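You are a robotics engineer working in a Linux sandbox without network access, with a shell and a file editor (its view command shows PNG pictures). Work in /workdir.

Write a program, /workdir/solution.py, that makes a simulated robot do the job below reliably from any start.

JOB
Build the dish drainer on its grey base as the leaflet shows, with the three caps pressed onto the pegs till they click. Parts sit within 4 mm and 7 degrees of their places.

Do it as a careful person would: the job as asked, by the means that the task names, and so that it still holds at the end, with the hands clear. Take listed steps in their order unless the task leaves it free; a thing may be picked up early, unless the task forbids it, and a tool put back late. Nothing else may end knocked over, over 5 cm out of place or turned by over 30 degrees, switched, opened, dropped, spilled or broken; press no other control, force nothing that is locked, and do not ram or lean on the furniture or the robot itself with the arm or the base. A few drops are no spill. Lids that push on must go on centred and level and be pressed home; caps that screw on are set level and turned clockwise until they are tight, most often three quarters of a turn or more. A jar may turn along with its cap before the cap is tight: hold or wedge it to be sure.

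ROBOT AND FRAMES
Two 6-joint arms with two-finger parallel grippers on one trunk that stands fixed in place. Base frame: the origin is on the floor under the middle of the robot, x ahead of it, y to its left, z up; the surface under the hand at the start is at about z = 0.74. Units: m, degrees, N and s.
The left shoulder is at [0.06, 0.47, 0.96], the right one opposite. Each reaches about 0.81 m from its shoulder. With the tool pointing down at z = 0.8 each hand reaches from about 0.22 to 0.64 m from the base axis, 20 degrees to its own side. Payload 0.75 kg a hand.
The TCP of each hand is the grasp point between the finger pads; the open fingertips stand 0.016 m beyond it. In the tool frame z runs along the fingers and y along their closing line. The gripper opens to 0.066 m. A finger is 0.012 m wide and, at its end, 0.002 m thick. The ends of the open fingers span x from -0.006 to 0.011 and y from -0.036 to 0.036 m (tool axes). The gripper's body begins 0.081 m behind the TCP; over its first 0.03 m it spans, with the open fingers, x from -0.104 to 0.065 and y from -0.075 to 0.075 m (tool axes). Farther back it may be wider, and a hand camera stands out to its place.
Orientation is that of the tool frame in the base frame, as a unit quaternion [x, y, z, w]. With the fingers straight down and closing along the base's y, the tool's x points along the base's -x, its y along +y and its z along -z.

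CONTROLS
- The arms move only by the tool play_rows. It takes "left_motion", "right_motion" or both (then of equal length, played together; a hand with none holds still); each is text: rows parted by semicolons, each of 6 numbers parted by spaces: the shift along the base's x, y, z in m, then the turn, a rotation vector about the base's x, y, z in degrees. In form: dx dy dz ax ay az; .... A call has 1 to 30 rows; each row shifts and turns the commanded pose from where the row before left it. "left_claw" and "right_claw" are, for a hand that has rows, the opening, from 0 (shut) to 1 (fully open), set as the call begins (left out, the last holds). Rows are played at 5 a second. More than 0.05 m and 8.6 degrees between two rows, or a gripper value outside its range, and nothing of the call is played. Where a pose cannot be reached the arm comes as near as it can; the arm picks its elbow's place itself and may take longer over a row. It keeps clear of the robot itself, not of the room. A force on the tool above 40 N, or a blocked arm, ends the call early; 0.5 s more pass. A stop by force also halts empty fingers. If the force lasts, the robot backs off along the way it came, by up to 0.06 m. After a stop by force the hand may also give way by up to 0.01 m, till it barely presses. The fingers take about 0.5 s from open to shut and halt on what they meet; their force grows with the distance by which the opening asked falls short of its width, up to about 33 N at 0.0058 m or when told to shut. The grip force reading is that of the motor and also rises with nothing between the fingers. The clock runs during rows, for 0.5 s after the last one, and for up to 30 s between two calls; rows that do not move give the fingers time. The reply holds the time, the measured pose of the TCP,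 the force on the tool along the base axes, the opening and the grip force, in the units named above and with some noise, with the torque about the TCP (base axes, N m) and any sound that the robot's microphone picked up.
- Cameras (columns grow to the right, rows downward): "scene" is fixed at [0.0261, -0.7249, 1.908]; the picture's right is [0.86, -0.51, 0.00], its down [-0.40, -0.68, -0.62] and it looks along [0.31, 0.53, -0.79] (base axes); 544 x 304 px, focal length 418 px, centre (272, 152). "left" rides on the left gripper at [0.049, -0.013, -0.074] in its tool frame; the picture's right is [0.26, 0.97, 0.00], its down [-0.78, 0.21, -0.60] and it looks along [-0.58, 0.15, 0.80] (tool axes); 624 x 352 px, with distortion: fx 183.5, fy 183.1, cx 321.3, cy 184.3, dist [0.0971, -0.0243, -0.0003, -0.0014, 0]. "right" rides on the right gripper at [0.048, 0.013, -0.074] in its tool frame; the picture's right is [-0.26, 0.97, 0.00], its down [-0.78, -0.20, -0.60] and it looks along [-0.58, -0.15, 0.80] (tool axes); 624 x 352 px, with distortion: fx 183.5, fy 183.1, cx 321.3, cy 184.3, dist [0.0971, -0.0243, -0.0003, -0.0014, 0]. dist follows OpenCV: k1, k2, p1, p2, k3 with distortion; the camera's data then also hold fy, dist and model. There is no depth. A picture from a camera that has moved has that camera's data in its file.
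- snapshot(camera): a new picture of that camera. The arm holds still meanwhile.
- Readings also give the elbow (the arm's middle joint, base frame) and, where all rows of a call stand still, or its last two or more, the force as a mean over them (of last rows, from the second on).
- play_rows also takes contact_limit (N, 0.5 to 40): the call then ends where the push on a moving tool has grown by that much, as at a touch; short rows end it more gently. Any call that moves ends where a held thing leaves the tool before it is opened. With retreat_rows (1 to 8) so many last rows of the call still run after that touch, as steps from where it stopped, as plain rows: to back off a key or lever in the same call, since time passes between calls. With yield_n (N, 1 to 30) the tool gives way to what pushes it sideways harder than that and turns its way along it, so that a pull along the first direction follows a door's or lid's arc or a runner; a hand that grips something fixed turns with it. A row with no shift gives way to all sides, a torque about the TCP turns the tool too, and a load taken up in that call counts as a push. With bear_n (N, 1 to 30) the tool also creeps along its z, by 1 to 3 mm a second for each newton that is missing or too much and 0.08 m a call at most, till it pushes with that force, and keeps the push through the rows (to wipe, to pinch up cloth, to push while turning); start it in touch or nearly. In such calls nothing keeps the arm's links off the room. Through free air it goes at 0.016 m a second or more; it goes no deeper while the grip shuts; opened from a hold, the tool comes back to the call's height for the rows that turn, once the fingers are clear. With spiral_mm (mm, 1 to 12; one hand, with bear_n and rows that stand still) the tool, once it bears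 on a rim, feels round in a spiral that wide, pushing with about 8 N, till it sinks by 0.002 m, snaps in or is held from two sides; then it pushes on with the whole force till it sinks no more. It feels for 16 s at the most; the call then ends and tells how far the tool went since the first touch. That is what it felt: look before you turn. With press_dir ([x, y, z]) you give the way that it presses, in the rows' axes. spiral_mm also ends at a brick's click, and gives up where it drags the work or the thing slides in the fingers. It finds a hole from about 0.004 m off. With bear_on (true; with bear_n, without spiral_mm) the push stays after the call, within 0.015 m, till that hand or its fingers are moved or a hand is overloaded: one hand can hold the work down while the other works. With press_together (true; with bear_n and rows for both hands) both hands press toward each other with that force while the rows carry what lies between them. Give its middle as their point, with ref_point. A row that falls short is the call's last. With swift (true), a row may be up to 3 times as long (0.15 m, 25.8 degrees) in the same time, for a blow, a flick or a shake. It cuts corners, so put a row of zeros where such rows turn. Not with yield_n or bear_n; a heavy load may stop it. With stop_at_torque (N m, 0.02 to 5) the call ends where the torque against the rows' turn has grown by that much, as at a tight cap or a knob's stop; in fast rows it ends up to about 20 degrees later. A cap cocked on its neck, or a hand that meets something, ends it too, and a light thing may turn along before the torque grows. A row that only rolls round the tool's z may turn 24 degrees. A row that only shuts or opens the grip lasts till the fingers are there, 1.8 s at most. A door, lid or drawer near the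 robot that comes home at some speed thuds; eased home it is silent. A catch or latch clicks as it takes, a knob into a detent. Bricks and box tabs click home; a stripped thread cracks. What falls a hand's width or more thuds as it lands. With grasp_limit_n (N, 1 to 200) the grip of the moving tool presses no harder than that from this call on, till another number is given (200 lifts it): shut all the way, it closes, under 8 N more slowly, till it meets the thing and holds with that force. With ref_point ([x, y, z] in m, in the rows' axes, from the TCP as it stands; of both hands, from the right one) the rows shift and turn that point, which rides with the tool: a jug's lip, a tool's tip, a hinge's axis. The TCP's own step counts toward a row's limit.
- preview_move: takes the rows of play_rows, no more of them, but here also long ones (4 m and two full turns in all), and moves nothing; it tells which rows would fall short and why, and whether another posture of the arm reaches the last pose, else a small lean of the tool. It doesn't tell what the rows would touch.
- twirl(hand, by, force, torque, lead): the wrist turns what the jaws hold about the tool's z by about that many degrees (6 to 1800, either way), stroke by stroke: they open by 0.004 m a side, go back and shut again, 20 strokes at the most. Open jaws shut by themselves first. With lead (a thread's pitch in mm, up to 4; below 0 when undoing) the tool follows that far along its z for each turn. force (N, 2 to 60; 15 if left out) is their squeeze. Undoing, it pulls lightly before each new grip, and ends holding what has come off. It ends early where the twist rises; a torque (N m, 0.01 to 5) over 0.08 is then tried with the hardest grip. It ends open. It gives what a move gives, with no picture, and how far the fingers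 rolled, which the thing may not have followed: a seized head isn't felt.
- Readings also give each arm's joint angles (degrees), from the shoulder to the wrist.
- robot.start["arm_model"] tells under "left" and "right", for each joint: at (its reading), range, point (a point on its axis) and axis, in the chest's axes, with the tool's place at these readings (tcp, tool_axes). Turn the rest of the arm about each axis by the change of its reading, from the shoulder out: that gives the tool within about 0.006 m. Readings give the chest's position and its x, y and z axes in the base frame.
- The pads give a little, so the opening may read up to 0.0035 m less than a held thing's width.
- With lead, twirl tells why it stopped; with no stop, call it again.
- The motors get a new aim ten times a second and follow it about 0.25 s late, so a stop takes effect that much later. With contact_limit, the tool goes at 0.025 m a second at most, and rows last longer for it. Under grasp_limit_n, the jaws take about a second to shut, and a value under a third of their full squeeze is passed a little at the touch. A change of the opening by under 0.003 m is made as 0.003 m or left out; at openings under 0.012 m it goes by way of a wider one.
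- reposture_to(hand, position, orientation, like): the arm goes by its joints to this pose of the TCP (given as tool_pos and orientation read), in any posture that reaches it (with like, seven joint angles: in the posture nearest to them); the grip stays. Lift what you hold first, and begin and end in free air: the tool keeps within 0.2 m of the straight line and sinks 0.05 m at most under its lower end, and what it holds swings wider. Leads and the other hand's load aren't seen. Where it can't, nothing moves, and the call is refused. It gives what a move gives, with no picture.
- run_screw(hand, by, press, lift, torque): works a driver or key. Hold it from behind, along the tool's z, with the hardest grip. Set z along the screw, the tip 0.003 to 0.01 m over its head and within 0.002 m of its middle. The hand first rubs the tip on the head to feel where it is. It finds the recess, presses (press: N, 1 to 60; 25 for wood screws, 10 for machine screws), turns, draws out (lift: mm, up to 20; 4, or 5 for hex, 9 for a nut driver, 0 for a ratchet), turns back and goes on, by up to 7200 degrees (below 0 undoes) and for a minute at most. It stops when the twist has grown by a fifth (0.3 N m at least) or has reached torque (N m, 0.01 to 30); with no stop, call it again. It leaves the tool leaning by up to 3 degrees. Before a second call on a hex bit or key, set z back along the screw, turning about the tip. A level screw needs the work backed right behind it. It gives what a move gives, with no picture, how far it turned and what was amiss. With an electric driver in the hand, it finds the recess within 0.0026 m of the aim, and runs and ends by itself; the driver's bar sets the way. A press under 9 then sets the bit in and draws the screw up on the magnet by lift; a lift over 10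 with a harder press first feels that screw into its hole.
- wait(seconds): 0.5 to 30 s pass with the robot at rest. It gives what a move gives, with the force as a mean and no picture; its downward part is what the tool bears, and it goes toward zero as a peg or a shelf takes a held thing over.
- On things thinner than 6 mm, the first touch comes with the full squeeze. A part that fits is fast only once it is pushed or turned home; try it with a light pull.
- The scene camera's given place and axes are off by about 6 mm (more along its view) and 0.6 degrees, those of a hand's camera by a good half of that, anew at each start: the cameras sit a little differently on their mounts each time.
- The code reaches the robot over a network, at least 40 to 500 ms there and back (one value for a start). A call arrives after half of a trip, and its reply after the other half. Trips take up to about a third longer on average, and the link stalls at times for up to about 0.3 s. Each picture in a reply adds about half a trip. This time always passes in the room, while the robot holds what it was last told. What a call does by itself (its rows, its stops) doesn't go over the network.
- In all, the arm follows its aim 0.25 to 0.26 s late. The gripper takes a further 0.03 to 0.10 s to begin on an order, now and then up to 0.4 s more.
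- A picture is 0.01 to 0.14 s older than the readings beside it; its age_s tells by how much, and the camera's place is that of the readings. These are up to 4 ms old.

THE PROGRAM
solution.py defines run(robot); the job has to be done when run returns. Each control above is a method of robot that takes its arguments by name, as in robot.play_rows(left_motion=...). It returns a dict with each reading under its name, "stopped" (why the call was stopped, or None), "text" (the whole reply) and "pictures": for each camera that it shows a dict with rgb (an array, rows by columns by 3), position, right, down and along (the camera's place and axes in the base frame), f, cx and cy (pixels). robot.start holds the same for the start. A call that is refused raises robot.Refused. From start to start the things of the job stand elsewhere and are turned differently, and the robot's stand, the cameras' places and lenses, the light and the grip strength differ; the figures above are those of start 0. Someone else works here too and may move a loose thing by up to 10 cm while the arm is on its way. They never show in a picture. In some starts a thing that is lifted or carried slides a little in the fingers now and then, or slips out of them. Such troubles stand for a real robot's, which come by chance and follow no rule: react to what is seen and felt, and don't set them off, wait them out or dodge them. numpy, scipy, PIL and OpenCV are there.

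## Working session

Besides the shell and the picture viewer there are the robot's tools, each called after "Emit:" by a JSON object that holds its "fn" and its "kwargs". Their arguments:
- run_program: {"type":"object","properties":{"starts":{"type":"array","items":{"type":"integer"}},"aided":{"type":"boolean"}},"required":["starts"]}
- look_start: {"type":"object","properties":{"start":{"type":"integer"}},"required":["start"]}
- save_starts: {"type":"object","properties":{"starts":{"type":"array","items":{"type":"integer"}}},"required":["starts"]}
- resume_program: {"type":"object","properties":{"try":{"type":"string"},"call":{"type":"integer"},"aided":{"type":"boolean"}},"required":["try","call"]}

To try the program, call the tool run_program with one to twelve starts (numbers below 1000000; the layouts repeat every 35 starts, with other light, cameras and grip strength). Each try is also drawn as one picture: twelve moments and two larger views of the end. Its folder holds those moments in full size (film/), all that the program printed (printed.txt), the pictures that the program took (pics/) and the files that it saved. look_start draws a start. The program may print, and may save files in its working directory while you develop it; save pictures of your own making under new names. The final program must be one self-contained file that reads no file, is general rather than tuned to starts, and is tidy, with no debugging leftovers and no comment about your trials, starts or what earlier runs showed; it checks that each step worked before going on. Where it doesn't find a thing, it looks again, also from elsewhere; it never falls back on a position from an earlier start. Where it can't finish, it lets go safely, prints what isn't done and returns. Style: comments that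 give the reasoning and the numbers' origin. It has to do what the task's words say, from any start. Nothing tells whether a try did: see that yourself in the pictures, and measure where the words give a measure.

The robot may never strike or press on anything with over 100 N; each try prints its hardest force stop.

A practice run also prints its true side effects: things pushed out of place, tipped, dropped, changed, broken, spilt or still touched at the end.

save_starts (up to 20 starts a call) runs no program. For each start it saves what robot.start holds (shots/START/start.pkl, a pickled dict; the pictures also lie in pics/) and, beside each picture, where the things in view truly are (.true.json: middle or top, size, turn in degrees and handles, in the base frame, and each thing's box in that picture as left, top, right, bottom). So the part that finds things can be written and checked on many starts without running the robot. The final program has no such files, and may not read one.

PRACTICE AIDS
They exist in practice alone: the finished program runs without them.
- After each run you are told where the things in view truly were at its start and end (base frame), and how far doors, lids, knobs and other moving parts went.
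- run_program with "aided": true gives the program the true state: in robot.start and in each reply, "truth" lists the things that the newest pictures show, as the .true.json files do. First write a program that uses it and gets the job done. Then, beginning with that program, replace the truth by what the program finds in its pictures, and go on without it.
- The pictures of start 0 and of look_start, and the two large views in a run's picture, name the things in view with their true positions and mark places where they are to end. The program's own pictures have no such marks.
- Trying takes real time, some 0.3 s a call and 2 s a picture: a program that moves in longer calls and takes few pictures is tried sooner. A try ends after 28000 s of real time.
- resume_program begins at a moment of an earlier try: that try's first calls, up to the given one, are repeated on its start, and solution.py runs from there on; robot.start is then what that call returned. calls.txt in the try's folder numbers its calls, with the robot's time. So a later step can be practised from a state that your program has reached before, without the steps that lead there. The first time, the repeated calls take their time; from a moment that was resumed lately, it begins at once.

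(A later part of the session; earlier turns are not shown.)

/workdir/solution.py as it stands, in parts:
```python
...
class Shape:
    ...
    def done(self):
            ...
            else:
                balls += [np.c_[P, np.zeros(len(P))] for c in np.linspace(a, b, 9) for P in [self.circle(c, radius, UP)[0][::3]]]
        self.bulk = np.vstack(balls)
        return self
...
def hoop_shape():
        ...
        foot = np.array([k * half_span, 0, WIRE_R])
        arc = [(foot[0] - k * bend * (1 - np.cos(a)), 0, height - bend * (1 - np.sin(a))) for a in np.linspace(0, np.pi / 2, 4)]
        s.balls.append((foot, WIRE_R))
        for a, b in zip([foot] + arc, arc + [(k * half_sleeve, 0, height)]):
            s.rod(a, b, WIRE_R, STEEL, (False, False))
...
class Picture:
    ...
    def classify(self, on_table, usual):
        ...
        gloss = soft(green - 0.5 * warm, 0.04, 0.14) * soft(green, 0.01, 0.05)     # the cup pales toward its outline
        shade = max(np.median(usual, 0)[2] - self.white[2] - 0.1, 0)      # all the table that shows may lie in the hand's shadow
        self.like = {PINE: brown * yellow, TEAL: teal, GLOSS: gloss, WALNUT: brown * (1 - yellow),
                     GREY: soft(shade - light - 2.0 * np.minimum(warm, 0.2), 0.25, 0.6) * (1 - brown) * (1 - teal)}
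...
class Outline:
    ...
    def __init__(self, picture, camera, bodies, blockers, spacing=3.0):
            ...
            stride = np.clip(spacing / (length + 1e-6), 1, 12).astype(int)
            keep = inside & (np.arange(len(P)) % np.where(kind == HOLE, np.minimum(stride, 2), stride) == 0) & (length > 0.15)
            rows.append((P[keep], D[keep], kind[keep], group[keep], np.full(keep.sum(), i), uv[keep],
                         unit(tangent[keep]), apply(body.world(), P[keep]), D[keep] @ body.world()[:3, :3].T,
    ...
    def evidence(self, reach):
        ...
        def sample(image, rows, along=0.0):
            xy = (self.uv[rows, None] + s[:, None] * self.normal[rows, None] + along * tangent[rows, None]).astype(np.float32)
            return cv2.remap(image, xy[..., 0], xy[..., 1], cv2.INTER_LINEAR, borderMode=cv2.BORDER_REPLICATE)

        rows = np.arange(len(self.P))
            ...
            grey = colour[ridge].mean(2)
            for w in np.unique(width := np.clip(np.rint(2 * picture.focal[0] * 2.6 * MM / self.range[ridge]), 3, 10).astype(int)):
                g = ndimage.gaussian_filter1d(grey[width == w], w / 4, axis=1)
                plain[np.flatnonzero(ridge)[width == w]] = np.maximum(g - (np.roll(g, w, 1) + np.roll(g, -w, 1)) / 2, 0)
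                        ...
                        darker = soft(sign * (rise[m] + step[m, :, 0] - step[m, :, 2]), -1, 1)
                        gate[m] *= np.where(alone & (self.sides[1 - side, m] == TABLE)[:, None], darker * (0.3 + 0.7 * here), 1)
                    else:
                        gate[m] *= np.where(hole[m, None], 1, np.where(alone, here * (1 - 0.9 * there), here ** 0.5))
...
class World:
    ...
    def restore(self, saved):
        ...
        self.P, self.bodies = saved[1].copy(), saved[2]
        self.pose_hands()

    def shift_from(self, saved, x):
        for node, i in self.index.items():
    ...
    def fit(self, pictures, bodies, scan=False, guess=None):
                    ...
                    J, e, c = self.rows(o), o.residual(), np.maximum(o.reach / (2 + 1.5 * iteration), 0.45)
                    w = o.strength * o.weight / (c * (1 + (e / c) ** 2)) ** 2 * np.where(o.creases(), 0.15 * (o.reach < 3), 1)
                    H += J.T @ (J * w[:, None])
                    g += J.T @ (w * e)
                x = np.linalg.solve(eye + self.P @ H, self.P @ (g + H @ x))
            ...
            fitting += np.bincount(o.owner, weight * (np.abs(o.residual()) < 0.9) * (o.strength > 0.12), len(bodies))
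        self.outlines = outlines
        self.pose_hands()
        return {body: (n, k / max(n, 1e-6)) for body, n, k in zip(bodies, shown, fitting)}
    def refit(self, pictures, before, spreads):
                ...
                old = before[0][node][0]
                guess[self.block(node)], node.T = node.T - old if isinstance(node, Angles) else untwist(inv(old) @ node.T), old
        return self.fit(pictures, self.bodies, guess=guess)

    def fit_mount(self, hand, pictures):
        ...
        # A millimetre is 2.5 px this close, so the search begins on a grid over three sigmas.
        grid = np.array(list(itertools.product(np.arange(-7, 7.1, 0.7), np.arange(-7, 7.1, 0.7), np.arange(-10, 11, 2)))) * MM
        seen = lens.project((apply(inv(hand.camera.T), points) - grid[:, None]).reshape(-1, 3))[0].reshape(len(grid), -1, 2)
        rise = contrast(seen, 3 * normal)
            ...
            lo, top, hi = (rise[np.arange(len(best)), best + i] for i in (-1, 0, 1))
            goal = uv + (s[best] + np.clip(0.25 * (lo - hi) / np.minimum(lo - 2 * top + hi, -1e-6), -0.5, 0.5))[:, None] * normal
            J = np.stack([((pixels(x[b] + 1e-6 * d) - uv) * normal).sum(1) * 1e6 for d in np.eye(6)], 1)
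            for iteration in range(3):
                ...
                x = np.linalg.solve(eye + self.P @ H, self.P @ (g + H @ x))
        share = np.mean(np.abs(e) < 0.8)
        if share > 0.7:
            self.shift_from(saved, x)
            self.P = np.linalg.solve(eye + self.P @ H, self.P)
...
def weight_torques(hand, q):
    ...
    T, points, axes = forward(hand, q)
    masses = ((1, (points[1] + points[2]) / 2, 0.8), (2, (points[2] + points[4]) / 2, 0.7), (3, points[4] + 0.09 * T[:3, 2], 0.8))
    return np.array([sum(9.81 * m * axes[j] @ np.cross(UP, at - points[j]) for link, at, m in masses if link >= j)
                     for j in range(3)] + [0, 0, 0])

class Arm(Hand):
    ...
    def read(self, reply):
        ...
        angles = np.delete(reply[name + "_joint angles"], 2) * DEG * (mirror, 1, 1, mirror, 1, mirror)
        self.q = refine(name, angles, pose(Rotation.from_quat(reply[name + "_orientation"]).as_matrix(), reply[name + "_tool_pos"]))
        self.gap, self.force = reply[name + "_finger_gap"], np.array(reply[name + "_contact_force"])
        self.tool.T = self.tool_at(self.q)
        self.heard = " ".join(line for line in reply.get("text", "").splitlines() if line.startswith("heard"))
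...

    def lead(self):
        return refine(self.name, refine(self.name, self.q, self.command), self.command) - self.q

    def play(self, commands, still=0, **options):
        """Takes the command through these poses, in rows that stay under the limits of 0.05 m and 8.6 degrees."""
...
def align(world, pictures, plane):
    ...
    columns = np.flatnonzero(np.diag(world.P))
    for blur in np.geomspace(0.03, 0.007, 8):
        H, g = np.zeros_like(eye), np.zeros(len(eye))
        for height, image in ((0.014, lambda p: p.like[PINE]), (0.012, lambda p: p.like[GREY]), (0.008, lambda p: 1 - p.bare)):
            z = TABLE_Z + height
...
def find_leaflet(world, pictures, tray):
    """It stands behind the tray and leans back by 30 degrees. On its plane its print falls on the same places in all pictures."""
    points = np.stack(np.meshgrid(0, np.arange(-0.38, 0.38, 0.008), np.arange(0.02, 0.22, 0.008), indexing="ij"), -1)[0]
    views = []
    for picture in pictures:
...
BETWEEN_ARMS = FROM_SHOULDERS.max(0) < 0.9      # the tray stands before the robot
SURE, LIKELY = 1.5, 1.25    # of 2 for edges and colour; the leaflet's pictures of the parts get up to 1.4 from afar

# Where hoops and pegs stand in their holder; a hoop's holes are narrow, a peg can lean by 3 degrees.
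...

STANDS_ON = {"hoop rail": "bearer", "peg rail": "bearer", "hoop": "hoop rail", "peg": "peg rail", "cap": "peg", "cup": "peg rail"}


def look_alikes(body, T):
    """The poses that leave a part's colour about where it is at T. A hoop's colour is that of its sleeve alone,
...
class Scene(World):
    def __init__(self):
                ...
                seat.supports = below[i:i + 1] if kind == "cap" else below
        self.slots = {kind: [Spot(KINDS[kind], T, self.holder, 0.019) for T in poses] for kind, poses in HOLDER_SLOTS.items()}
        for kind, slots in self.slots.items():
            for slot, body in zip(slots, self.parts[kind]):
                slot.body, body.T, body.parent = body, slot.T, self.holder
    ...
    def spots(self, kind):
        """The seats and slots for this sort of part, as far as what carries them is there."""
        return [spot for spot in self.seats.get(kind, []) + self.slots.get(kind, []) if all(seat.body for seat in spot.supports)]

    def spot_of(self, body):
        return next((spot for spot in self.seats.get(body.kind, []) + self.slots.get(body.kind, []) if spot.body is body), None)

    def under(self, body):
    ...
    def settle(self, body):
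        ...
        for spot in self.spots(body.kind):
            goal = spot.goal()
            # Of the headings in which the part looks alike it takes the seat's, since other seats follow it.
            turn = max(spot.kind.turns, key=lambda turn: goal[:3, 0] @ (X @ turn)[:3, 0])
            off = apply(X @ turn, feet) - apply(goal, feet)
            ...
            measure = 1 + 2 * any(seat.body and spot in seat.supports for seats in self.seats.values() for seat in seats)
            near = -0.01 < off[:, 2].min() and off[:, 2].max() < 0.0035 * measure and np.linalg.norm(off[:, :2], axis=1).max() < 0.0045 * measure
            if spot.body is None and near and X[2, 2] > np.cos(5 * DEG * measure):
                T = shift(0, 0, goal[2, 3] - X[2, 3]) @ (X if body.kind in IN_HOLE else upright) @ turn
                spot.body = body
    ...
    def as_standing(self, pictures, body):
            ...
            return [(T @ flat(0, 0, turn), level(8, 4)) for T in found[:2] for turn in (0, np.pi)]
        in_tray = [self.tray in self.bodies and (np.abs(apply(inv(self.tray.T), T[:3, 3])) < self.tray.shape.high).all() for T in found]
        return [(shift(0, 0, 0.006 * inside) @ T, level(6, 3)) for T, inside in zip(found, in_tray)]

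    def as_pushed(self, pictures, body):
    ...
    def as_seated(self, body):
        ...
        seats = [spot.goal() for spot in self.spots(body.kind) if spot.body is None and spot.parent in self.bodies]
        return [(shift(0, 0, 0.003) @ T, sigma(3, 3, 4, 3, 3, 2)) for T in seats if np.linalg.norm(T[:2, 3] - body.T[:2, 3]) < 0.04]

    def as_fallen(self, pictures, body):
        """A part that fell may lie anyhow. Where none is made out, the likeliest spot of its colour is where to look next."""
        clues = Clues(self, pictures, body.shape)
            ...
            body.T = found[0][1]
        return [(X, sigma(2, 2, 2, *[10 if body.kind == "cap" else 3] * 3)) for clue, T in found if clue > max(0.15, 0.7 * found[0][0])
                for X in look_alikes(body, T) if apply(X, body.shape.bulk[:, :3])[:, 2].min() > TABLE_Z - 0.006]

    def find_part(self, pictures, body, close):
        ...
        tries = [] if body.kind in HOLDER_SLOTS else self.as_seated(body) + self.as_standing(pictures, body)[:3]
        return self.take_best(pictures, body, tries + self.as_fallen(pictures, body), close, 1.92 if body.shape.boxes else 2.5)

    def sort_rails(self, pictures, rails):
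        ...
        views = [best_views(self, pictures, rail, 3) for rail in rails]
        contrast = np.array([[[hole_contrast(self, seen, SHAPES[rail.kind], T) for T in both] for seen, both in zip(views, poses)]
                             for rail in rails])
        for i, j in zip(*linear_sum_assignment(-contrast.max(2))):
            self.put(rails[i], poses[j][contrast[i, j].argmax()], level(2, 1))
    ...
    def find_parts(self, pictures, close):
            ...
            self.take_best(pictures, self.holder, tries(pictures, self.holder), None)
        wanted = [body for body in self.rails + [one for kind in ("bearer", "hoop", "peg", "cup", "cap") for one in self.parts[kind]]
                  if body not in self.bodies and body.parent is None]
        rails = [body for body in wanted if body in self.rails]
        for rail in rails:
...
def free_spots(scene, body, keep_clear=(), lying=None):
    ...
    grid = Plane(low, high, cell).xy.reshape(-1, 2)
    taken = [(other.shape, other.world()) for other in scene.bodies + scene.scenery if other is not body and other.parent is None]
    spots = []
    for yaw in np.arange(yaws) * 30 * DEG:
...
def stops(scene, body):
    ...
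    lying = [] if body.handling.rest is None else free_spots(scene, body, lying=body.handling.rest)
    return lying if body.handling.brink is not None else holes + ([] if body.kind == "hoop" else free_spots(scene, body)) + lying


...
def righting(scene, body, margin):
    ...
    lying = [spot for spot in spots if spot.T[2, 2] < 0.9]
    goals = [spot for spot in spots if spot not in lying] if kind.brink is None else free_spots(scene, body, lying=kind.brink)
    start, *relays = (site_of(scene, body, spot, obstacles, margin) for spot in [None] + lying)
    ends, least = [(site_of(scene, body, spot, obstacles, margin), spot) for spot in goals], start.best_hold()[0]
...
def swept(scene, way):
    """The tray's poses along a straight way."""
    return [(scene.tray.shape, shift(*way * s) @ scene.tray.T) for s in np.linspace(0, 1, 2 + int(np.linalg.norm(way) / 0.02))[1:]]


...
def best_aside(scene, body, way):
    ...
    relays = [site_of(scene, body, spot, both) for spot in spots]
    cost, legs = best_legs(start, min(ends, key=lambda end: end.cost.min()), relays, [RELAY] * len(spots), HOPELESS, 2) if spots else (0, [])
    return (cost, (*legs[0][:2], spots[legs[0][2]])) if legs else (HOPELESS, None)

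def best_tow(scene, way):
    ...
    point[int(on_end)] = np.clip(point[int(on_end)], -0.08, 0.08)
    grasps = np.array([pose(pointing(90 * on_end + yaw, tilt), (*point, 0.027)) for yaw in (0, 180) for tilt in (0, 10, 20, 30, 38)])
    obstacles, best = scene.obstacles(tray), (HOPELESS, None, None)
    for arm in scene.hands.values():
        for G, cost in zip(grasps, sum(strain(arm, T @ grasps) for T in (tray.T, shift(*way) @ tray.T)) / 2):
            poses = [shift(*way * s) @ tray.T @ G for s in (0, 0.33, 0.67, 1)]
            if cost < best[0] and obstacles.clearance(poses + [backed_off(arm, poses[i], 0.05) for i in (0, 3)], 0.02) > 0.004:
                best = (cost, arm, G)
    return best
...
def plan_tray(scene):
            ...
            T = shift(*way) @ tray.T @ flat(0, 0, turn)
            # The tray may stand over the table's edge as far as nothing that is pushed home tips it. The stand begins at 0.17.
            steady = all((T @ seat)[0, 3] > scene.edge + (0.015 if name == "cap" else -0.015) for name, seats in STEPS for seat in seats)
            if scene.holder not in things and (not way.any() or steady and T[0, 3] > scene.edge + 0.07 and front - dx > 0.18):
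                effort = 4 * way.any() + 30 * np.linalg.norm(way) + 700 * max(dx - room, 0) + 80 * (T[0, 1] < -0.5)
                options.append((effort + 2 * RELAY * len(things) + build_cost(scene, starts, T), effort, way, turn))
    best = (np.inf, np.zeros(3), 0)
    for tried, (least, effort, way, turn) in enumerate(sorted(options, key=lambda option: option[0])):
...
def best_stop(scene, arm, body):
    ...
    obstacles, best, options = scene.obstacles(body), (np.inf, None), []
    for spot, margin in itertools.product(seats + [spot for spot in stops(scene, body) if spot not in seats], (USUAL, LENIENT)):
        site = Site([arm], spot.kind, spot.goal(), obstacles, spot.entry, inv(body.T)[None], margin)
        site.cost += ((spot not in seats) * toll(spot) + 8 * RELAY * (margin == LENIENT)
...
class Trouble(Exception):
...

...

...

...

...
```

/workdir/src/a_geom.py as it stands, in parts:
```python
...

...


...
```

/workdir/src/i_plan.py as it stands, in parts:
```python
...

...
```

```bash
cd /workdir; python3 - <<'E'
exec(open('/workdir/dev/ed.py').read())
# header
s=open('src/a_geom.py').read()
s='''"""Builds the dish drainer: bearers, rails, hoops, pegs, caps and cup, in the leaflet's order.

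The parts fit within a millimetre, while the arms' readings are off by several and their joints are soft. So the
program keeps one estimate of all the parts and of both arms' errors, and improves it with every picture from the
hands' cameras by fitting the parts' edges. Each pick and each seating is steered by that estimate and then looked at.
What is not where it should be is searched for, and the job goes on from what is found.
"""
'''+s
s=s.replace('''def yaw_of(T):
    return np.arctan2(T[1, 0], T[0, 0])


''','')
open('src/a_geom.py','w').write(s)
s=open('dev/harness.py').read()
open('dev/harness.py','w').write(s+'''
def yaw_of(T): return np.arctan2(T[1, 0], T[0, 0])
''')
sub('g','''    def lead(self):
        return refine(self.name, refine(self.name, self.q, self.command), self.command) - self.q

''','')
sub('g','''        self.q = refine(name, angles, pose(Rotation.from_quat(reply[name + "_orientation"]).as_matrix(), reply[name + "_tool_pos"]))
        self.gap, self.force = reply[name + "_finger_gap"], np.array(reply[name + "_contact_force"])
''','''        read = pose(Rotation.from_quat(reply[name + "_orientation"]).as_matrix(), reply[name + "_tool_pos"])
        self.q, self.gap = refine(name, angles, read), reply[name + "_finger_gap"]
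        self.force = np.array(reply[name + "_contact_force"])  #dev
''')
sub('g','''    masses = ((1, (points[1] + points[2]) / 2, 0.8), (2, (points[2] + points[4]) / 2, 0.7), (3, points[4] + 0.09 * T[:3, 2], 0.8))
''','''    masses = ((1, (points[1] + points[2]) / 2, 0.8), (2, (points[2] + points[4]) / 2, 0.7),
              (3, points[4] + 0.09 * T[:3, 2], 0.8))
''')
sub('f','        self.outlines = outlines\n','        self.outlines = outlines  #dev\n')
sub('f','''        share = np.mean(np.abs(e) < 0.8)
        if share > 0.7:
''','''        log("mount %.2f" % np.mean(np.abs(e) < 0.8))  #dev
        if np.mean(np.abs(e) < 0.8) > 0.7:
''')
sub('f','''            self.pose_hands()
        return share
''','''            self.pose_hands()
''')
sub('m','''                share = scene.fit_mount(arm, [picture for picture in pictures if picture.hand is arm])
                log("mount %.2f" % share)  #dev
''','''                scene.fit_mount(arm, [picture for picture in pictures if picture.hand is arm])
''')
sub('m','def take_in(self, picture, body=None):','def take_in(self, picture):')
sub('m','odd, [body] if body else [])  #dev','odd, [picture.about] if hasattr(picture, "about") else [])  #dev')
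sub('m','''        seen, held = self.take_in(picture, body), body is self.load[arm]
''','''        picture.about = body  #dev
        seen, held = self.take_in(picture), body is self.load[arm]
''')
sub('m','''            cost, body, legs = next_route(self.scene, to_do[0])
            log("route %s %.1f" % (to_do[0], cost))  #dev
''','''            _, body, legs = next_route(self.scene, to_do[0])
            log("route %s %.1f" % (to_do[0], _))  #dev
''')
# long lines
sub('b','''                balls += [np.c_[P, np.zeros(len(P))] for c in np.linspace(a, b, 9) for P in [self.circle(c, radius, UP)[0][::3]]]
''','''                rings = [self.circle(centre, radius, UP)[0][::3] for centre in np.linspace(a, b, 9)]
                balls += [np.c_[P, np.zeros(len(P))] for P in rings]
''')
sub('b','''        arc = [(foot[0] - k * bend * (1 - np.cos(a)), 0, height - bend * (1 - np.sin(a))) for a in np.linspace(0, np.pi / 2, 4)]
''','''        arc = [(foot[0] - k * bend * (1 - np.cos(a)), 0, height - bend * (1 - np.sin(a)))
               for a in np.linspace(0, np.pi / 2, 4)]
''')
sub('c','''        shade = max(np.median(usual, 0)[2] - self.white[2] - 0.1, 0)      # all the table that shows may lie in the hand's shadow
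''','''        # All the table that shows may lie in the hand's shadow.
        shade = max(np.median(usual, 0)[2] - self.white[2] - 0.1, 0)
''')
sub('d','''            keep = inside & (np.arange(len(P)) % np.where(kind == HOLE, np.minimum(stride, 2), stride) == 0) & (length > 0.15)
''','''            picked = np.arange(len(P)) % np.where(kind == HOLE, np.minimum(stride, 2), stride) == 0
            keep = inside & picked & (length > 0.15)
''')
sub('d','''            xy = (self.uv[rows, None] + s[:, None] * self.normal[rows, None] + along * tangent[rows, None]).astype(np.float32)
            return cv2.remap(image, xy[..., 0], xy[..., 1], cv2.INTER_LINEAR, borderMode=cv2.BORDER_REPLICATE)
''','''            xy = self.uv[rows, None] + s[:, None] * self.normal[rows, None] + along * tangent[rows, None]
            return cv2.remap(image, xy.astype(np.float32), None, cv2.INTER_LINEAR, borderMode=cv2.BORDER_REPLICATE)
''')
sub('d','''            for w in np.unique(width := np.clip(np.rint(2 * picture.focal[0] * 2.6 * MM / self.range[ridge]), 3, 10).astype(int)):
''','''            width = np.clip(np.rint(2 * picture.focal[0] * 2.6 * MM / self.range[ridge]), 3, 10).astype(int)
            for w in np.unique(width):
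''')
sub('d','''                        gate[m] *= np.where(alone & (self.sides[1 - side, m] == TABLE)[:, None], darker * (0.3 + 0.7 * here), 1)
''','''                        on_table = (self.sides[1 - side, m] == TABLE)[:, None]
                        gate[m] *= np.where(on_table, darker * (0.3 + 0.7 * here), 1)
''')
sub('f','''                    w = o.strength * o.weight / (c * (1 + (e / c) ** 2)) ** 2 * np.where(o.creases(), 0.15 * (o.reach < 3), 1)
''','''                    w = o.strength * o.weight / (c * (1 + (e / c) ** 2)) ** 2
                    w *= np.where(o.creases(), 0.15 * (o.reach < 3), 1)
''')
sub('f','''                guess[self.block(node)], node.T = node.T - old if isinstance(node, Angles) else untwist(inv(old) @ node.T), old
''','''                guess[self.block(node)] = node.T - old if isinstance(node, Angles) else untwist(inv(old) @ node.T)
                node.T = old
''')
sub('f','''        grid = np.array(list(itertools.product(np.arange(-7, 7.1, 0.7), np.arange(-7, 7.1, 0.7), np.arange(-10, 11, 2)))) * MM
''','''        across = np.arange(-7, 7.1, 0.7)
        grid = np.array(list(itertools.product(across, across, np.arange(-10, 11, 2)))) * MM
''')
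sub('f','''            goal = uv + (s[best] + np.clip(0.25 * (lo - hi) / np.minimum(lo - 2 * top + hi, -1e-6), -0.5, 0.5))[:, None] * normal
''','''            between = np.clip(0.25 * (lo - hi) / np.minimum(lo - 2 * top + hi, -1e-6), -0.5, 0.5)
            goal = uv + (s[best] + between)[:, None] * normal
''')
sub('h','''    for blur in np.geomspace(0.03, 0.007, 8):
''','''    layers = (0.014, lambda p: p.like[PINE]), (0.012, lambda p: p.like[GREY]), (0.008, lambda p: 1 - p.bare)
    for blur in np.geomspace(0.03, 0.007, 8):
''')
sub('h','''in ((0.014, lambda p: p.like[PINE]), (0.012, lambda p: p.like[GREY]), (0.008, lambda p: 1 - p.bare)):''','in layers:')
sub('h','''    """It stands behind the tray and leans back by 30 degrees. On its plane its print falls on the same places in all pictures."""
''','''    """It stands behind the tray and leans back by 30 degrees.
    On its own plane, its print falls on the same places in all pictures."""
''')
sub('i','''    leaning = [(pose(pointing(0, 0, roll), (x * MM, 0, 0.012)) @ shift(0, 0, -0.0164), 20.0) for x in (-25, 0) for roll in (-20, 20)]
''','''    leaning = [(pose(pointing(0, 0, roll), (x * MM, 0, 0.012)) @ shift(0, 0, -0.0164), 20.0)
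               for x in (-25, 0) for roll in (-20, 20)]
''')
s=open('src/i_plan.py').read()
a=s.index('    Kind("hoop", 13, 2, 17, 2, 76, ['); b=s.index('def by_the_tips')
s=s[:a]+'''    Kind("hoop", 13, 2, 17, 2, 76,
         [(pose(pointing(0, tilt, roll), (0, 0, 0.0925)), ((tilt - 12) / 25) ** 2 + 2.5 * (tilt > 20))
          for tilt in (-12, 0, 10, 16, 24, 32, 40) for roll in range(-36, 37, 9)]),
    # A low grip leaves the foot less lever against the pads; from a steep one the foot is hidden.
    Kind("peg", 14, 24, 17, 2, 0,
         [(pose(pointing(0, tilt), (0, 0, z * MM)), ((tilt - 28) / 15) ** 2 + (z - 66) / 50)
          for tilt in (12, 20, 28, 35, 42, 49) for z in (66, 86)]),
    # A cap is lower than the fingertips are long, so it is taken by their last 13 mm.
    Kind("cap", 18, 24, 12, 1, 0,
         [(pose(pointing(0, tilt), (0, 0, 0.0085)) @ shift(-0.0034, 0, -0.011), ((tilt - 18) / 25) ** 2)
          for tilt in (-28, -15, 0, 11, 20, 28, 36, 43)]
         + [(pose(pointing(0, tilt), (0, 0, 0.0115)) @ shift(-0.0005, 0, -0.0135), 8.0) for tilt in (43, 49, 54)]),
    Kind("cup", 54, 24, 15, 1, 0,
         [(pose(pointing(0, tilt), (0, 0, 0.076)), ((tilt - 12) / 30) ** 2) for tilt in (-28, -15, 0, 12, 22, 31, 39)]))}


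'''+s[b:]
open('src/i_plan.py','w').write(s)
sub('i','''          **{(name, quarters): fallen_bar(name, quarters) for name in ("bearer", "hoop rail", "peg rail") for quarters in (-2, -1, 1, 2)}}
''','''          **{(name, quarters): fallen_bar(name, quarters)
             for name in ("bearer", "hoop rail", "peg rail") for quarters in (-2, -1, 1, 2)}}
''')
sub('i','''    cost = (care * (beyond(reach, 0.5, 0.045) + beyond(reach, REACH, 0.002)) + beyond(-reach, -0.3, 0.07) + beyond(shoulder, 65, 1)
            + beyond(-bend, -45, 15) + (roll / 50) ** 2 + beyond(np.abs(spin), 90, 40) + (lean / 32) ** 2 + beyond(lean, 60, 10))
''','''    cost = (care * (beyond(reach, 0.5, 0.045) + beyond(reach, REACH, 0.002)) + beyond(-reach, -0.3, 0.07)
            + beyond(shoulder, 65, 1) + beyond(-bend, -45, 15) + (roll / 50) ** 2 + beyond(np.abs(spin), 90, 40)
            + (lean / 32) ** 2 + beyond(lean, 60, 10))
''')
sub('i','''    possible = ((reach < REACH + 0.008 + 0.004 * lenient) & (reach > 0.17) & (shoulder < 69 + lenient) & (bend > 18 - 9 * lenient)
                & (bend < 118 + 4 * lenient) & (np.abs(roll) < 80 + 6 * lenient) & (np.abs(spin) < 155 + 10 * lenient))
''','''    possible = ((reach < REACH + 0.008 + 0.004 * lenient) & (reach > 0.17) & (shoulder < 69 + lenient)
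                & (bend > 18 - 9 * lenient) & (bend < 118 + 4 * lenient)
                & (np.abs(roll) < 80 + 6 * lenient) & (np.abs(spin) < 155 + 10 * lenient))
''')
sub('i','''        self.balls = np.vstack([np.c_[apply(T, shape.bulk[:, :3]), shape.bulk[:, 3]] for shape, T in self.bodies] or np.zeros((1, 4)))
''','''        balls = [np.c_[apply(T, shape.bulk[:, :3]), shape.bulk[:, 3]] for shape, T in self.bodies]
        self.balls = np.vstack(balls or np.zeros((1, 4)))
''')
sub('i','''            room = min(room, self.obstacles.clearance([backed_off(arm, T, way) for way in (0.012, 0.025, 0.05, 0.09)], kind.width + 0.008))
''','''            leaving = [backed_off(arm, T, way) for way in (0.012, 0.025, 0.05, 0.09)]
            room = min(room, self.obstacles.clearance(leaving, kind.width + 0.008))
''')
sub('i','''            room = min(room, self.obstacles.clearance(lifted[1:], kind.width, load_hull(kind.shape, inv(self.grasps[grasp]))) + 0.002)
''','''            load = load_hull(kind.shape, inv(self.grasps[grasp]))
            room = min(room, self.obstacles.clearance(lifted[1:], kind.width, load) + 0.002)
''')
sub('j','''

STANDS_ON = {"hoop rail": "bearer", "peg rail": "bearer", "hoop": "hoop rail", "peg": "peg rail", "cap": "peg", "cup": "peg rail"}
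''','''STANDS_ON = {"hoop rail": "bearer", "peg rail": "bearer", "hoop": "hoop rail",
             "peg": "peg rail", "cap": "peg", "cup": "peg rail"}
''')
sub('j','''        self.slots = {kind: [Spot(KINDS[kind], T, self.holder, 0.019) for T in poses] for kind, poses in HOLDER_SLOTS.items()}
''','''        self.slots = {kind: [Spot(KINDS[kind], T, self.holder, 0.019) for T in poses]
                      for kind, poses in HOLDER_SLOTS.items()}
''')
sub('j','''        return [spot for spot in self.seats.get(kind, []) + self.slots.get(kind, []) if all(seat.body for seat in spot.supports)]
''','''        spots = self.seats.get(kind, []) + self.slots.get(kind, [])
        return [spot for spot in spots if all(seat.body for seat in spot.supports)]
''')
sub('j','''        return next((spot for spot in self.seats.get(body.kind, []) + self.slots.get(body.kind, []) if spot.body is body), None)
''','''        spots = self.seats.get(body.kind, []) + self.slots.get(body.kind, [])
        return next((spot for spot in spots if spot.body is body), None)
''')
sub('j','''            near = -0.01 < off[:, 2].min() and off[:, 2].max() < 0.0035 * measure and np.linalg.norm(off[:, :2], axis=1).max() < 0.0045 * measure
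            if spot.body is None and near and X[2, 2] > np.cos(5 * DEG * measure):
''','''            down = -0.01 < off[:, 2].min() and off[:, 2].max() < 0.0035 * measure
            near = np.linalg.norm(off[:, :2], axis=1).max() < 0.0045 * measure
            if spot.body is None and down and near and X[2, 2] > np.cos(5 * DEG * measure):
''')
sub('j','''        in_tray = [self.tray in self.bodies and (np.abs(apply(inv(self.tray.T), T[:3, 3])) < self.tray.shape.high).all() for T in found]
''','''        in_tray = [self.tray in self.bodies and (np.abs(apply(inv(self.tray.T), T[:3, 3])) < self.tray.shape.high).all()
                   for T in found]
''')
sub('j','''        return [(shift(0, 0, 0.003) @ T, sigma(3, 3, 4, 3, 3, 2)) for T in seats if np.linalg.norm(T[:2, 3] - body.T[:2, 3]) < 0.04]
''','''        return [(shift(0, 0, 0.003) @ T, sigma(3, 3, 4, 3, 3, 2))
                for T in seats if np.linalg.norm(T[:2, 3] - body.T[:2, 3]) < 0.04]
''')
sub('j','''"""A part that fell may lie anyhow. Where none is made out, the likeliest spot of its colour is where to look next."""''','''"""A part that fell may lie anyhow. If it is not made out, the likeliest spot of its colour is looked at next."""''')
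sub('j','''        return [(X, sigma(2, 2, 2, *[10 if body.kind == "cap" else 3] * 3)) for clue, T in found if clue > max(0.15, 0.7 * found[0][0])
''','''        spread = sigma(2, 2, 2, *[10 if body.kind == "cap" else 3] * 3)
        return [(X, spread) for clue, T in found if clue > max(0.15, 0.7 * found[0][0])
''')
sub('j','''        return self.take_best(pictures, body, tries + self.as_fallen(pictures, body), close, 1.92 if body.shape.boxes else 2.5)
''','''        tries += self.as_fallen(pictures, body)
        return self.take_best(pictures, body, tries, close, 1.92 if body.shape.boxes else 2.5)
''')
sub('j','''        contrast = np.array([[[hole_contrast(self, seen, SHAPES[rail.kind], T) for T in both] for seen, both in zip(views, poses)]
                             for rail in rails])
''','''        contrast = np.array([[[hole_contrast(self, seen, SHAPES[rail.kind], T) for T in both]
                              for seen, both in zip(views, poses)] for rail in rails])
''')
sub('j','''        wanted = [body for body in self.rails + [one for kind in ("bearer", "hoop", "peg", "cup", "cap") for one in self.parts[kind]]
                  if body not in self.bodies and body.parent is None]
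''','''        others = [body for kind in ("bearer", "hoop", "peg", "cup", "cap") for body in self.parts[kind]]
        wanted = [body for body in self.rails + others if body not in self.bodies and body.parent is None]
''')
sub('j','''SURE, LIKELY = 1.5, 1.25    # of 2 for edges and colour; the leaflet's pictures of the parts get up to 1.4 from afar
''','''SURE, LIKELY = 1.5, 1.25    # of 2 for edges and colour; from afar a part printed on the leaflet may pass as likely
''')
sub('k','''    taken = [(other.shape, other.world()) for other in scene.bodies + scene.scenery if other is not body and other.parent is None]
''','''    taken = [(one.shape, one.world()) for one in scene.bodies + scene.scenery if one is not body and one.parent is None]
''')
sub('k','''    return lying if body.handling.brink is not None else holes + ([] if body.kind == "hoop" else free_spots(scene, body)) + lying
''','''    if body.handling.brink is not None:
        return lying
    return holes + ([] if body.kind == "hoop" else free_spots(scene, body)) + lying
''')
sub('k','''    goals = [spot for spot in spots if spot not in lying] if kind.brink is None else free_spots(scene, body, lying=kind.brink)
''','''    upright = [spot for spot in spots if spot not in lying]
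    goals = upright if kind.brink is None else free_spots(scene, body, lying=kind.brink)
''')
sub('k','''    return [(scene.tray.shape, shift(*way * s) @ scene.tray.T) for s in np.linspace(0, 1, 2 + int(np.linalg.norm(way) / 0.02))[1:]]
''','''    shares = np.linspace(0, 1, 2 + int(np.linalg.norm(way) / 0.02))[1:]
    return [(scene.tray.shape, shift(*way * s) @ scene.tray.T) for s in shares]
''')
sub('k','''    cost, legs = best_legs(start, min(ends, key=lambda end: end.cost.min()), relays, [RELAY] * len(spots), HOPELESS, 2) if spots else (0, [])
''','''    easiest = min(ends, key=lambda end: end.cost.min())
    cost, legs = best_legs(start, easiest, relays, [RELAY] * len(spots), HOPELESS, 2) if spots else (0, [])
''')
sub('k','''    grasps = np.array([pose(pointing(90 * on_end + yaw, tilt), (*point, 0.027)) for yaw in (0, 180) for tilt in (0, 10, 20, 30, 38)])
''','''    grasps = np.array([pose(pointing(90 * on_end + yaw, tilt), (*point, 0.027))
                       for yaw in (0, 180) for tilt in (0, 10, 20, 30, 38)])
''')
sub('k','''            if cost < best[0] and obstacles.clearance(poses + [backed_off(arm, poses[i], 0.05) for i in (0, 3)], 0.02) > 0.004:
''','''            poses += [backed_off(arm, poses[i], 0.05) for i in (0, 3)]
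            if cost < best[0] and obstacles.clearance(poses, 0.02) > 0.004:
''')
sub('k','''            # The tray may stand over the table's edge as far as nothing that is pushed home tips it. The stand begins at 0.17.
            steady = all((T @ seat)[0, 3] > scene.edge + (0.015 if name == "cap" else -0.015) for name, seats in STEPS for seat in seats)
            if scene.holder not in things and (not way.any() or steady and T[0, 3] > scene.edge + 0.07 and front - dx > 0.18):
''','''            # The tray may stand over the table's edge as far as nothing that is pushed home tips it.
            # The robot's stand begins at x = 0.17.
            steady = T[0, 3] > scene.edge + 0.07 and all((T @ seat)[0, 3] > scene.edge + (0.015 if name == "cap" else -0.015)
                                                         for name, seats in STEPS for seat in seats)
            if scene.holder not in things and (not way.any() or steady and front - dx > 0.18):
''')
sub('k','''    for spot, margin in itertools.product(seats + [spot for spot in stops(scene, body) if spot not in seats], (USUAL, LENIENT)):
''','''    spots = seats + [spot for spot in stops(scene, body) if spot not in seats]
    for spot, margin in itertools.product(spots, (USUAL, LENIENT)):
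''')
sub('m','''            for ahead, aside, yaw in ((0, 0, -80), (0, 0.05, -25), (-0.15, 0.14, -10), (0, 0.29, -80), (0, 0.52, -70), (0.03, 0.38, 0)):
''','''            for ahead, aside, yaw in SWEEP:
''')
sub('m','''class Trouble(Exception):
''','''# A hand's views of its half of the table: ahead of the tray and to the hand's side (m), and the hand's heading.
SWEEP = ((0, 0, -80), (0, 0.05, -25), (-0.15, 0.14, -10), (0, 0.29, -80), (0, 0.52, -70), (0.03, 0.38, 0))


class Trouble(Exception):
''')
sub('m','''        near = [one for one in scene.bodies if np.linalg.norm(one.place() - eye) < eye[2] - TABLE_Z + 0.17 + 0.7 * one.shape.high.max()]
''','''        near = [one for one in scene.bodies
                if np.linalg.norm(one.place() - eye) < eye[2] - TABLE_Z + 0.17 + 0.7 * one.shape.high.max()]
''')
sub('m','''            places = [body.place() for body in lost if all(np.linalg.norm((body.place() - place)[:2]) > 0.04 for place in visited)]
''','''            places = [body.place() for body in lost
                      if all(np.linalg.norm((body.place() - place)[:2]) > 0.04 for place in visited)]
''')
sub('m','''        arm = min(self.arms.values(), key=lambda arm: np.linalg.norm(place - SHOULDER[arm.name]) - (self.load[arm] is not None))
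''','''        arm = min(self.load, key=lambda arm: np.linalg.norm(place - SHOULDER[arm.name]) - (self.load[arm] is not None))
''')
sub('m','''        ways = np.array([(*(radius * heading(angle))[:2], up) for radius, up in ((0.022, 0), (0.04, 0.01), (0.07, 0.03), (0.12, 0.09))
                         for angle in np.arange(10) * 36 * DEG])
''','''        ways = [radius * heading(angle) + up * UP for radius, up in ((0.022, 0), (0.04, 0.01), (0.07, 0.03), (0.12, 0.09))
                for angle in np.arange(10) * 36 * DEG]
''')
sub('m','''            return np.linalg.norm((apply(body.world(), kind.feet) - apply(spot.goal() @ dither @ turn, kind.feet))[:, :2], axis=1).max()
''','''            off = apply(body.world(), kind.feet) - apply(spot.goal() @ dither @ turn, kind.feet)
            return np.linalg.norm(off[:, :2], axis=1).max()
''')
sub('m','''            dither = flat(*0.7 * MM * wander * heading(2.4 * attempt)[:2], 0.5 * DEG * wander * (-1) ** attempt * (body.kind == "hoop"))
''','''            swivel = 0.5 * DEG * (-1) ** attempt * (body.kind == "hoop")
            dither = flat(*0.7 * MM * wander * heading(2.4 * attempt)[:2], wander * swivel)
''')
sub('m','''        cost, turn = Site([arm], spot.kind, spot.goal(), self.scene.obstacles(body), True, inv(body.T)[None], LENIENT).best_hold()
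''','''        site = Site([arm], spot.kind, spot.goal(), self.scene.obstacles(body), True, inv(body.T)[None], LENIENT)
        cost, turn = site.best_hold()
''')
sub('m','''        goal = spot.goal()
        scene.put(body, goal if spot.parent is None else inv(spot.parent.world()) @ goal, sigma(1.2, 1.2, 1.5, 1, 1, 1), spot.parent)
''','''        T = spot.goal() if spot.parent is None else inv(spot.parent.world()) @ spot.goal()
        scene.put(body, T, sigma(1.2, 1.2, 1.5, 1, 1, 1), spot.parent)
''')
sub('m','''            arm.through([backed_off(arm, A, way) if empty else arm.pull_in(shift(0, 0, way) @ A) for way in (0.006, 0.014, 0.025, 0.04)])
''','''            arm.through([backed_off(arm, A, way) if empty else arm.pull_in(shift(0, 0, way) @ A)
                         for way in (0.006, 0.014, 0.025, 0.04)])
''')
E
python3 dev/final.py; python3 dev/lint.py; awk 'length>125{print NR": "$0}' solution.py; grep -n "Refused" src/*.py dev/harness.py; sed -n 1,44p dev/harness.py | cut -c1-200; sed -n 86,130p dev/harness.py | cut -c1-200
```

```text
2837 lines
2838 lines; {120: 38, 125: 0, 130: 0, 135: 0, 140: 0}
dev/harness.py:13:        s.r, s.start, s.Refused, s.n, s.log, s.truth, s.last = robot, robot.start, robot.Refused, n, [], [], {}


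# ---- development harness ----
import pickle, os, time, io, traceback
np.set_printoptions(suppress=True, linewidth=200, precision=3)
U = np.r_[[1000] * 3, [1 / DEG] * 3]
LOG, DEV = [], dict(robot=None, files=False)
def log(*a):
    r = DEV['robot']; LOG.append(('%d ' % r.n if r else '') + ' '.join(' '.join(str(v).split()) if isinstance(v, np.ndarray) else str(v) for v in a).replace('[ ', '[').replace(' ]', ']'))
    if DEV['files']: open('log.txt', 'a').write(LOG[-1] + '\n')
class Rec:
    def __init__(s, robot, n=0):
        s.r, s.start, s.Refused, s.n, s.log, s.truth, s.last = robot, robot.start, robot.Refused, n, [], [], {}
    def __getattr__(s, name):
        def call(**kw):
            r = getattr(s.r, name)(**kw); s.n += 1; s.last = r
            if r.get('truth') and name == 'snapshot': s.truth = r['truth']
            s.log.append((s.n, name, kw, {k: v for k, v in r.items() if k != 'pictures'}))
            more = [l for l in r['text'].split('\n') if not l.startswith(('left_', 'right_', 'chest', 't:')) and 'joints allow' not in l]
            if more and name != 'snapshot': log('  !!', ' | '.join(more)[:300])
            return r
        return call
def shared():
    d = {k: v for k, v in globals().items() if isinstance(v, type) and v.__module__ == Job.__module__}
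    d.update({'S' + k: v for k, v in SHAPES.items()}); d.update({'K' + k: v for k, v in KINDS.items()}); d.update({'F' + str(k): v for k, v in FALLEN.items()}); d['robot'] = DEV['robot']
    return d
def dumps(job):
    ids = {id(v): k for k, v in shared().items()}; f = io.BytesIO(); p = pickle.Pickler(f); p.persistent_id = lambda o: ids.get(id(o))
    job.scene.outlines = []; p.dump(job); return f.getvalue()
def loads(b):
    u = pickle.Unpickler(io.BytesIO(b)); u.persistent_load = shared().__getitem__; return u.load()
def upgrade(job):
    for a in job.arms.values(): a.__dict__.setdefault('whites', []); a.__dict__.setdefault('failed', []); a.__dict__.setdefault('hold', None)
    job.scene.__dict__.setdefault('margin', 0.0015); job.__dict__.setdefault('sweeps', 1); job.__dict__.setdefault('tray_set', True)
    for b in job.scene.index: b.__dict__.setdefault('doubts', 0); b.__dict__.setdefault('handling', KINDS.get(b.kind)); b.__dict__.setdefault('quality', 2.0)
    job.scene.__dict__.setdefault('scenery', [])
    for b in job.scene.scenery: b.__dict__.setdefault('handling', None)
    job.scene.__dict__.setdefault('reachable', (AREA.xy[..., 0] > job.scene.edge) & (FROM_SHOULDERS.min(0) < 0.8))
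def checkpoint(job, name):
    job.mark = name
    if DEV['files']:
        open('ck%04d.pkl' % DEV['robot'].n, 'wb').write(dumps(job)); pickle.dump(DEV['robot'].log, open('log.pkl', 'wb'))
    log('CK', name, 't', DEV['robot'].last.get('t'))
def describe(arm, T):
def dev_run(robot):
    t = time.process_time(); DEV['files'] = True; pickle.dump(robot.start, open('start.pkl', 'wb'))
    r = DEV['robot'] = Rec(robot); resume = robot.start.get('t', 0) > 0
    try:
        if resume:
            f = open('/workdir/dev/resume.txt').read().strip(); r.n = int(f[-8:-4]); job = loads(open('/workdir/runs/' + f, 'rb').read()); upgrade(job); job.resume()
        else: Job(r).run()
    except Exception:
        log(traceback.format_exc()); print(traceback.format_exc()[-300:])
    pickle.dump(r.log, open('log.pkl', 'wb')); r.snapshot(camera='scene')
    log(judge(r.truth), 'calls', r.n, 't', r.log[-2][3].get('t'), 'cpu %.0f' % (time.process_time() - t)); print(LOG[-1])

def yaw_of(T): return np.arctan2(T[1, 0], T[0, 0])
```

```bash
cd /workdir; python3 - <<'E'
exec(open('/workdir/dev/ed.py').read())
sub('m','''            except (Trouble, Stopped) as trouble:
                print("Trouble:", trouble)
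                log("TROUBLE", trouble)  #dev
''','''            except GiveUp:
                raise
            except Exception as trouble:    # also a refused call, or a picture that nothing can be reckoned from
                print("Trouble:", trouble)
                log("TROUBLE", trouble, "" if isinstance(trouble, (Trouble, Stopped)) else traceback.format_exc())  #dev
''')
E
export OMP_NUM_THREADS=1; python3 dev/build.py dev/harness.py dev/main.py; ls runs/042_start131 | grep -v "^v0\|^ck"; cat runs/042_start131/printed.txt; ls runs | tail -5; cd tmp; cat r1.py; python3 s9.py 042_start138 | sed -n 1,8p; ls ../runs/042_start130/ck* | head -30; df -h /workdir | tail -1; free -m
```

```text
2980 lines
calls.txt
film
film.png
log.pkl
log.txt
pics
printed.txt
solution.py
start.pkl
Trouble: the hoop is not where it was
Giving up: no way to the seat of a hoop. Not in place: hoop, peg, peg, peg, cap, cap, cap, cup.
555 JUDGE BAD br0.7 br0.6 hl1.0 hl0.5 pl1.7 hp3.1 hp54.8 hp1.1 hp0.7 hp2.5 pg182.6 pg248.3 cp197.2 cp142.5 cp388.3 calls 555 t 679.0 cpu 119
042_start135
042_start136
042_start137
042_start138
042_start151
from sv import *
run,ck,until=sys.argv[1],int(sys.argv[2]),int(sys.argv[3])
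job=from_checkpoint(run,ck,until)
t=time.time()
try: job.work()
except Replay.End: pass
except Exception as e: print(repr(e))
for l in LOG: print(l[:190])
print(time.time()-t)
28.87104105949402 327.248 MB
0 mount 1.00
0 mount 1.00
0 confirm tray [0.603 0.    0.74]: 142 0.35 colour 0.97
0 confirm tray [0.608 0.043 0.74]: 138 0.85 colour 1.00
0 confirm holder [0.597 -0.267  0.74]: 391 0.16 colour 0.11
0 confirm holder [0.597 -0.267  0.74]: 381 0.85 colour 0.98
0 confirm hoop rail [0.614 0.343 0.74]: 70 0.74 colour 0.99
../runs/042_start130/ck0037.pkl
../runs/042_start130/ck0091.pkl
../runs/042_start130/ck0136.pkl
../runs/042_start130/ck0169.pkl
../runs/042_start130/ck0215.pkl
../runs/042_start130/ck0248.pkl
../runs/042_start130/ck0284.pkl
../runs/042_start130/ck0379.pkl
../runs/042_start130/ck0465.pkl
../runs/042_start130/ck0503.pkl
../runs/042_start130/ck0540.pkl
../runs/042_start130/ck0616.pkl
../runs/042_start130/ck0678.pkl
../runs/042_start130/ck0754.pkl
../runs/042_start130/ck0815.pkl
../runs/042_start130/ck0855.pkl
../runs/042_start130/ck0924.pkl
../runs/042_start130/ck0997.pkl
/dev/vda        252G  9.4G   72G  12% /
               total        used        free      shared  buff/cache   available
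Mem:            3984         430        3343          13         467        3553
Swap:              0           0           0
```

```bash
cd /workdir; grep -n "CK " runs/042_start131/log.txt | tail -5
```

```text
309:468 CK hoop t None
311:468 PICK right hoop [0.511 -0.171 0.745] reach 0.520 lean 18 q456 -20 61 48
343:537 CK trouble t None
349:551 CK search t None
380:551 CK hoop t None
```

```bash
cd /workdir; echo 042_start131/ck0468.pkl > dev/resume.txt
```

```text
(no output)
```

Emit:
{"fn": "resume_program", "kwargs": {"try": "042_start131", "call": 468, "aided": true}}

```text
start 131: the program ran to its end; ended at 701 s after 93 calls; force stops 0; side effects: none; picture: runs/043_start131/film.png
truly, at the start (base frame, m): drainer base middle [0.417, 0.069, 0.75], turned -4.0 degrees; notched bearer middle [0.483, 0.249, 0.753], turned -90.0 degrees; notched bearer middle [0.42, 0.587, 0.753], turned -128.0 degrees; hoop rail middle [0.416, 0.295, 0.754], turned 1.0 degrees; hoop rail middle [0.425, 0.35, 0.754], turned -2.0 degrees; peg rail middle [0.448, 0.398, 0.761], turned -1.0 degrees; plate hoop middle [0.512, -0.131, 0.794], turned -91.0 degrees; plate hoop middle [0.511, -0.175, 0.794], turned -91.0 degrees; plate hoop middle [0.51, -0.219, 0.794], turned -91.0 degrees; plate hoop middle [0.509, -0.263, 0.794], turned -91.0 degrees; plate hoop middle [0.508, -0.307, 0.794], turned -91.0 degrees; glass peg middle [0.418, -0.151, 0.8], turned -91.0 degrees; glass peg middle [0.417, -0.217, 0.8], turned -91.0 degrees; glass peg middle [0.416, -0.283, 0.8], turned -91.0 degrees; cutlery cup middle [0.264, -0.215, 0.785], turned -25.0 degrees; peg cap middle [0.357, -0.097, 0.749], turned 123.0 degrees
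truly, at the end (base frame, m): drainer base middle [0.391, 0.043, 0.75], turned -5.0 degrees; notched bearer middle [0.272, 0.052, 0.759], turned 175.0 degrees; notched bearer middle [0.511, 0.033, 0.759], turned -5.0 degrees; hoop rail middle [0.392, 0.042, 0.771], turned -5.0 degrees; hoop rail middle [0.398, 0.118, 0.771], turned -5.0 degrees; peg rail middle [0.386, -0.034, 0.778], turned 175.0 degrees; plate hoop middle [0.493, 0.072, 0.817], turned -5.0 degrees; plate hoop middle [0.319, 0.117, 0.788], turned -6.0 degrees; plate hoop middle [0.443, 0.076, 0.817], turned -5.0 degrees; plate hoop middle [0.3, 0.088, 0.817], turned -5.0 degrees; plate hoop middle [0.349, 0.084, 0.817], turned -5.0 degrees; glass peg middle [0.418, -0.151, 0.8], turned -91.0 degrees; glass peg middle [0.417, -0.217, 0.8], turned -91.0 degrees; glass peg middle [0.415, -0.283, 0.8], turned -91.0 degrees; cutlery cup middle [0.264, -0.215, 0.785], turned -25.0 degrees; peg cap middle [0.357, -0.097, 0.749], turned 123.0 degrees
Trouble: the hoop is not where it was
Giving up: no way to the seat of a hoop. Not in place: hoop, peg, peg, peg, cap, cap, cap, cup.
561 JUDGE BAD br1.6 br0.6 hl1.4 hl0.8 pl2.1 hp3.1 hp45.0 hp1.1 hp1.8 hp2.7 pg117.4 pg182.6 pg248.3 cp197.2 cp142.5 calls 561 t 701.1 cpu 38
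```

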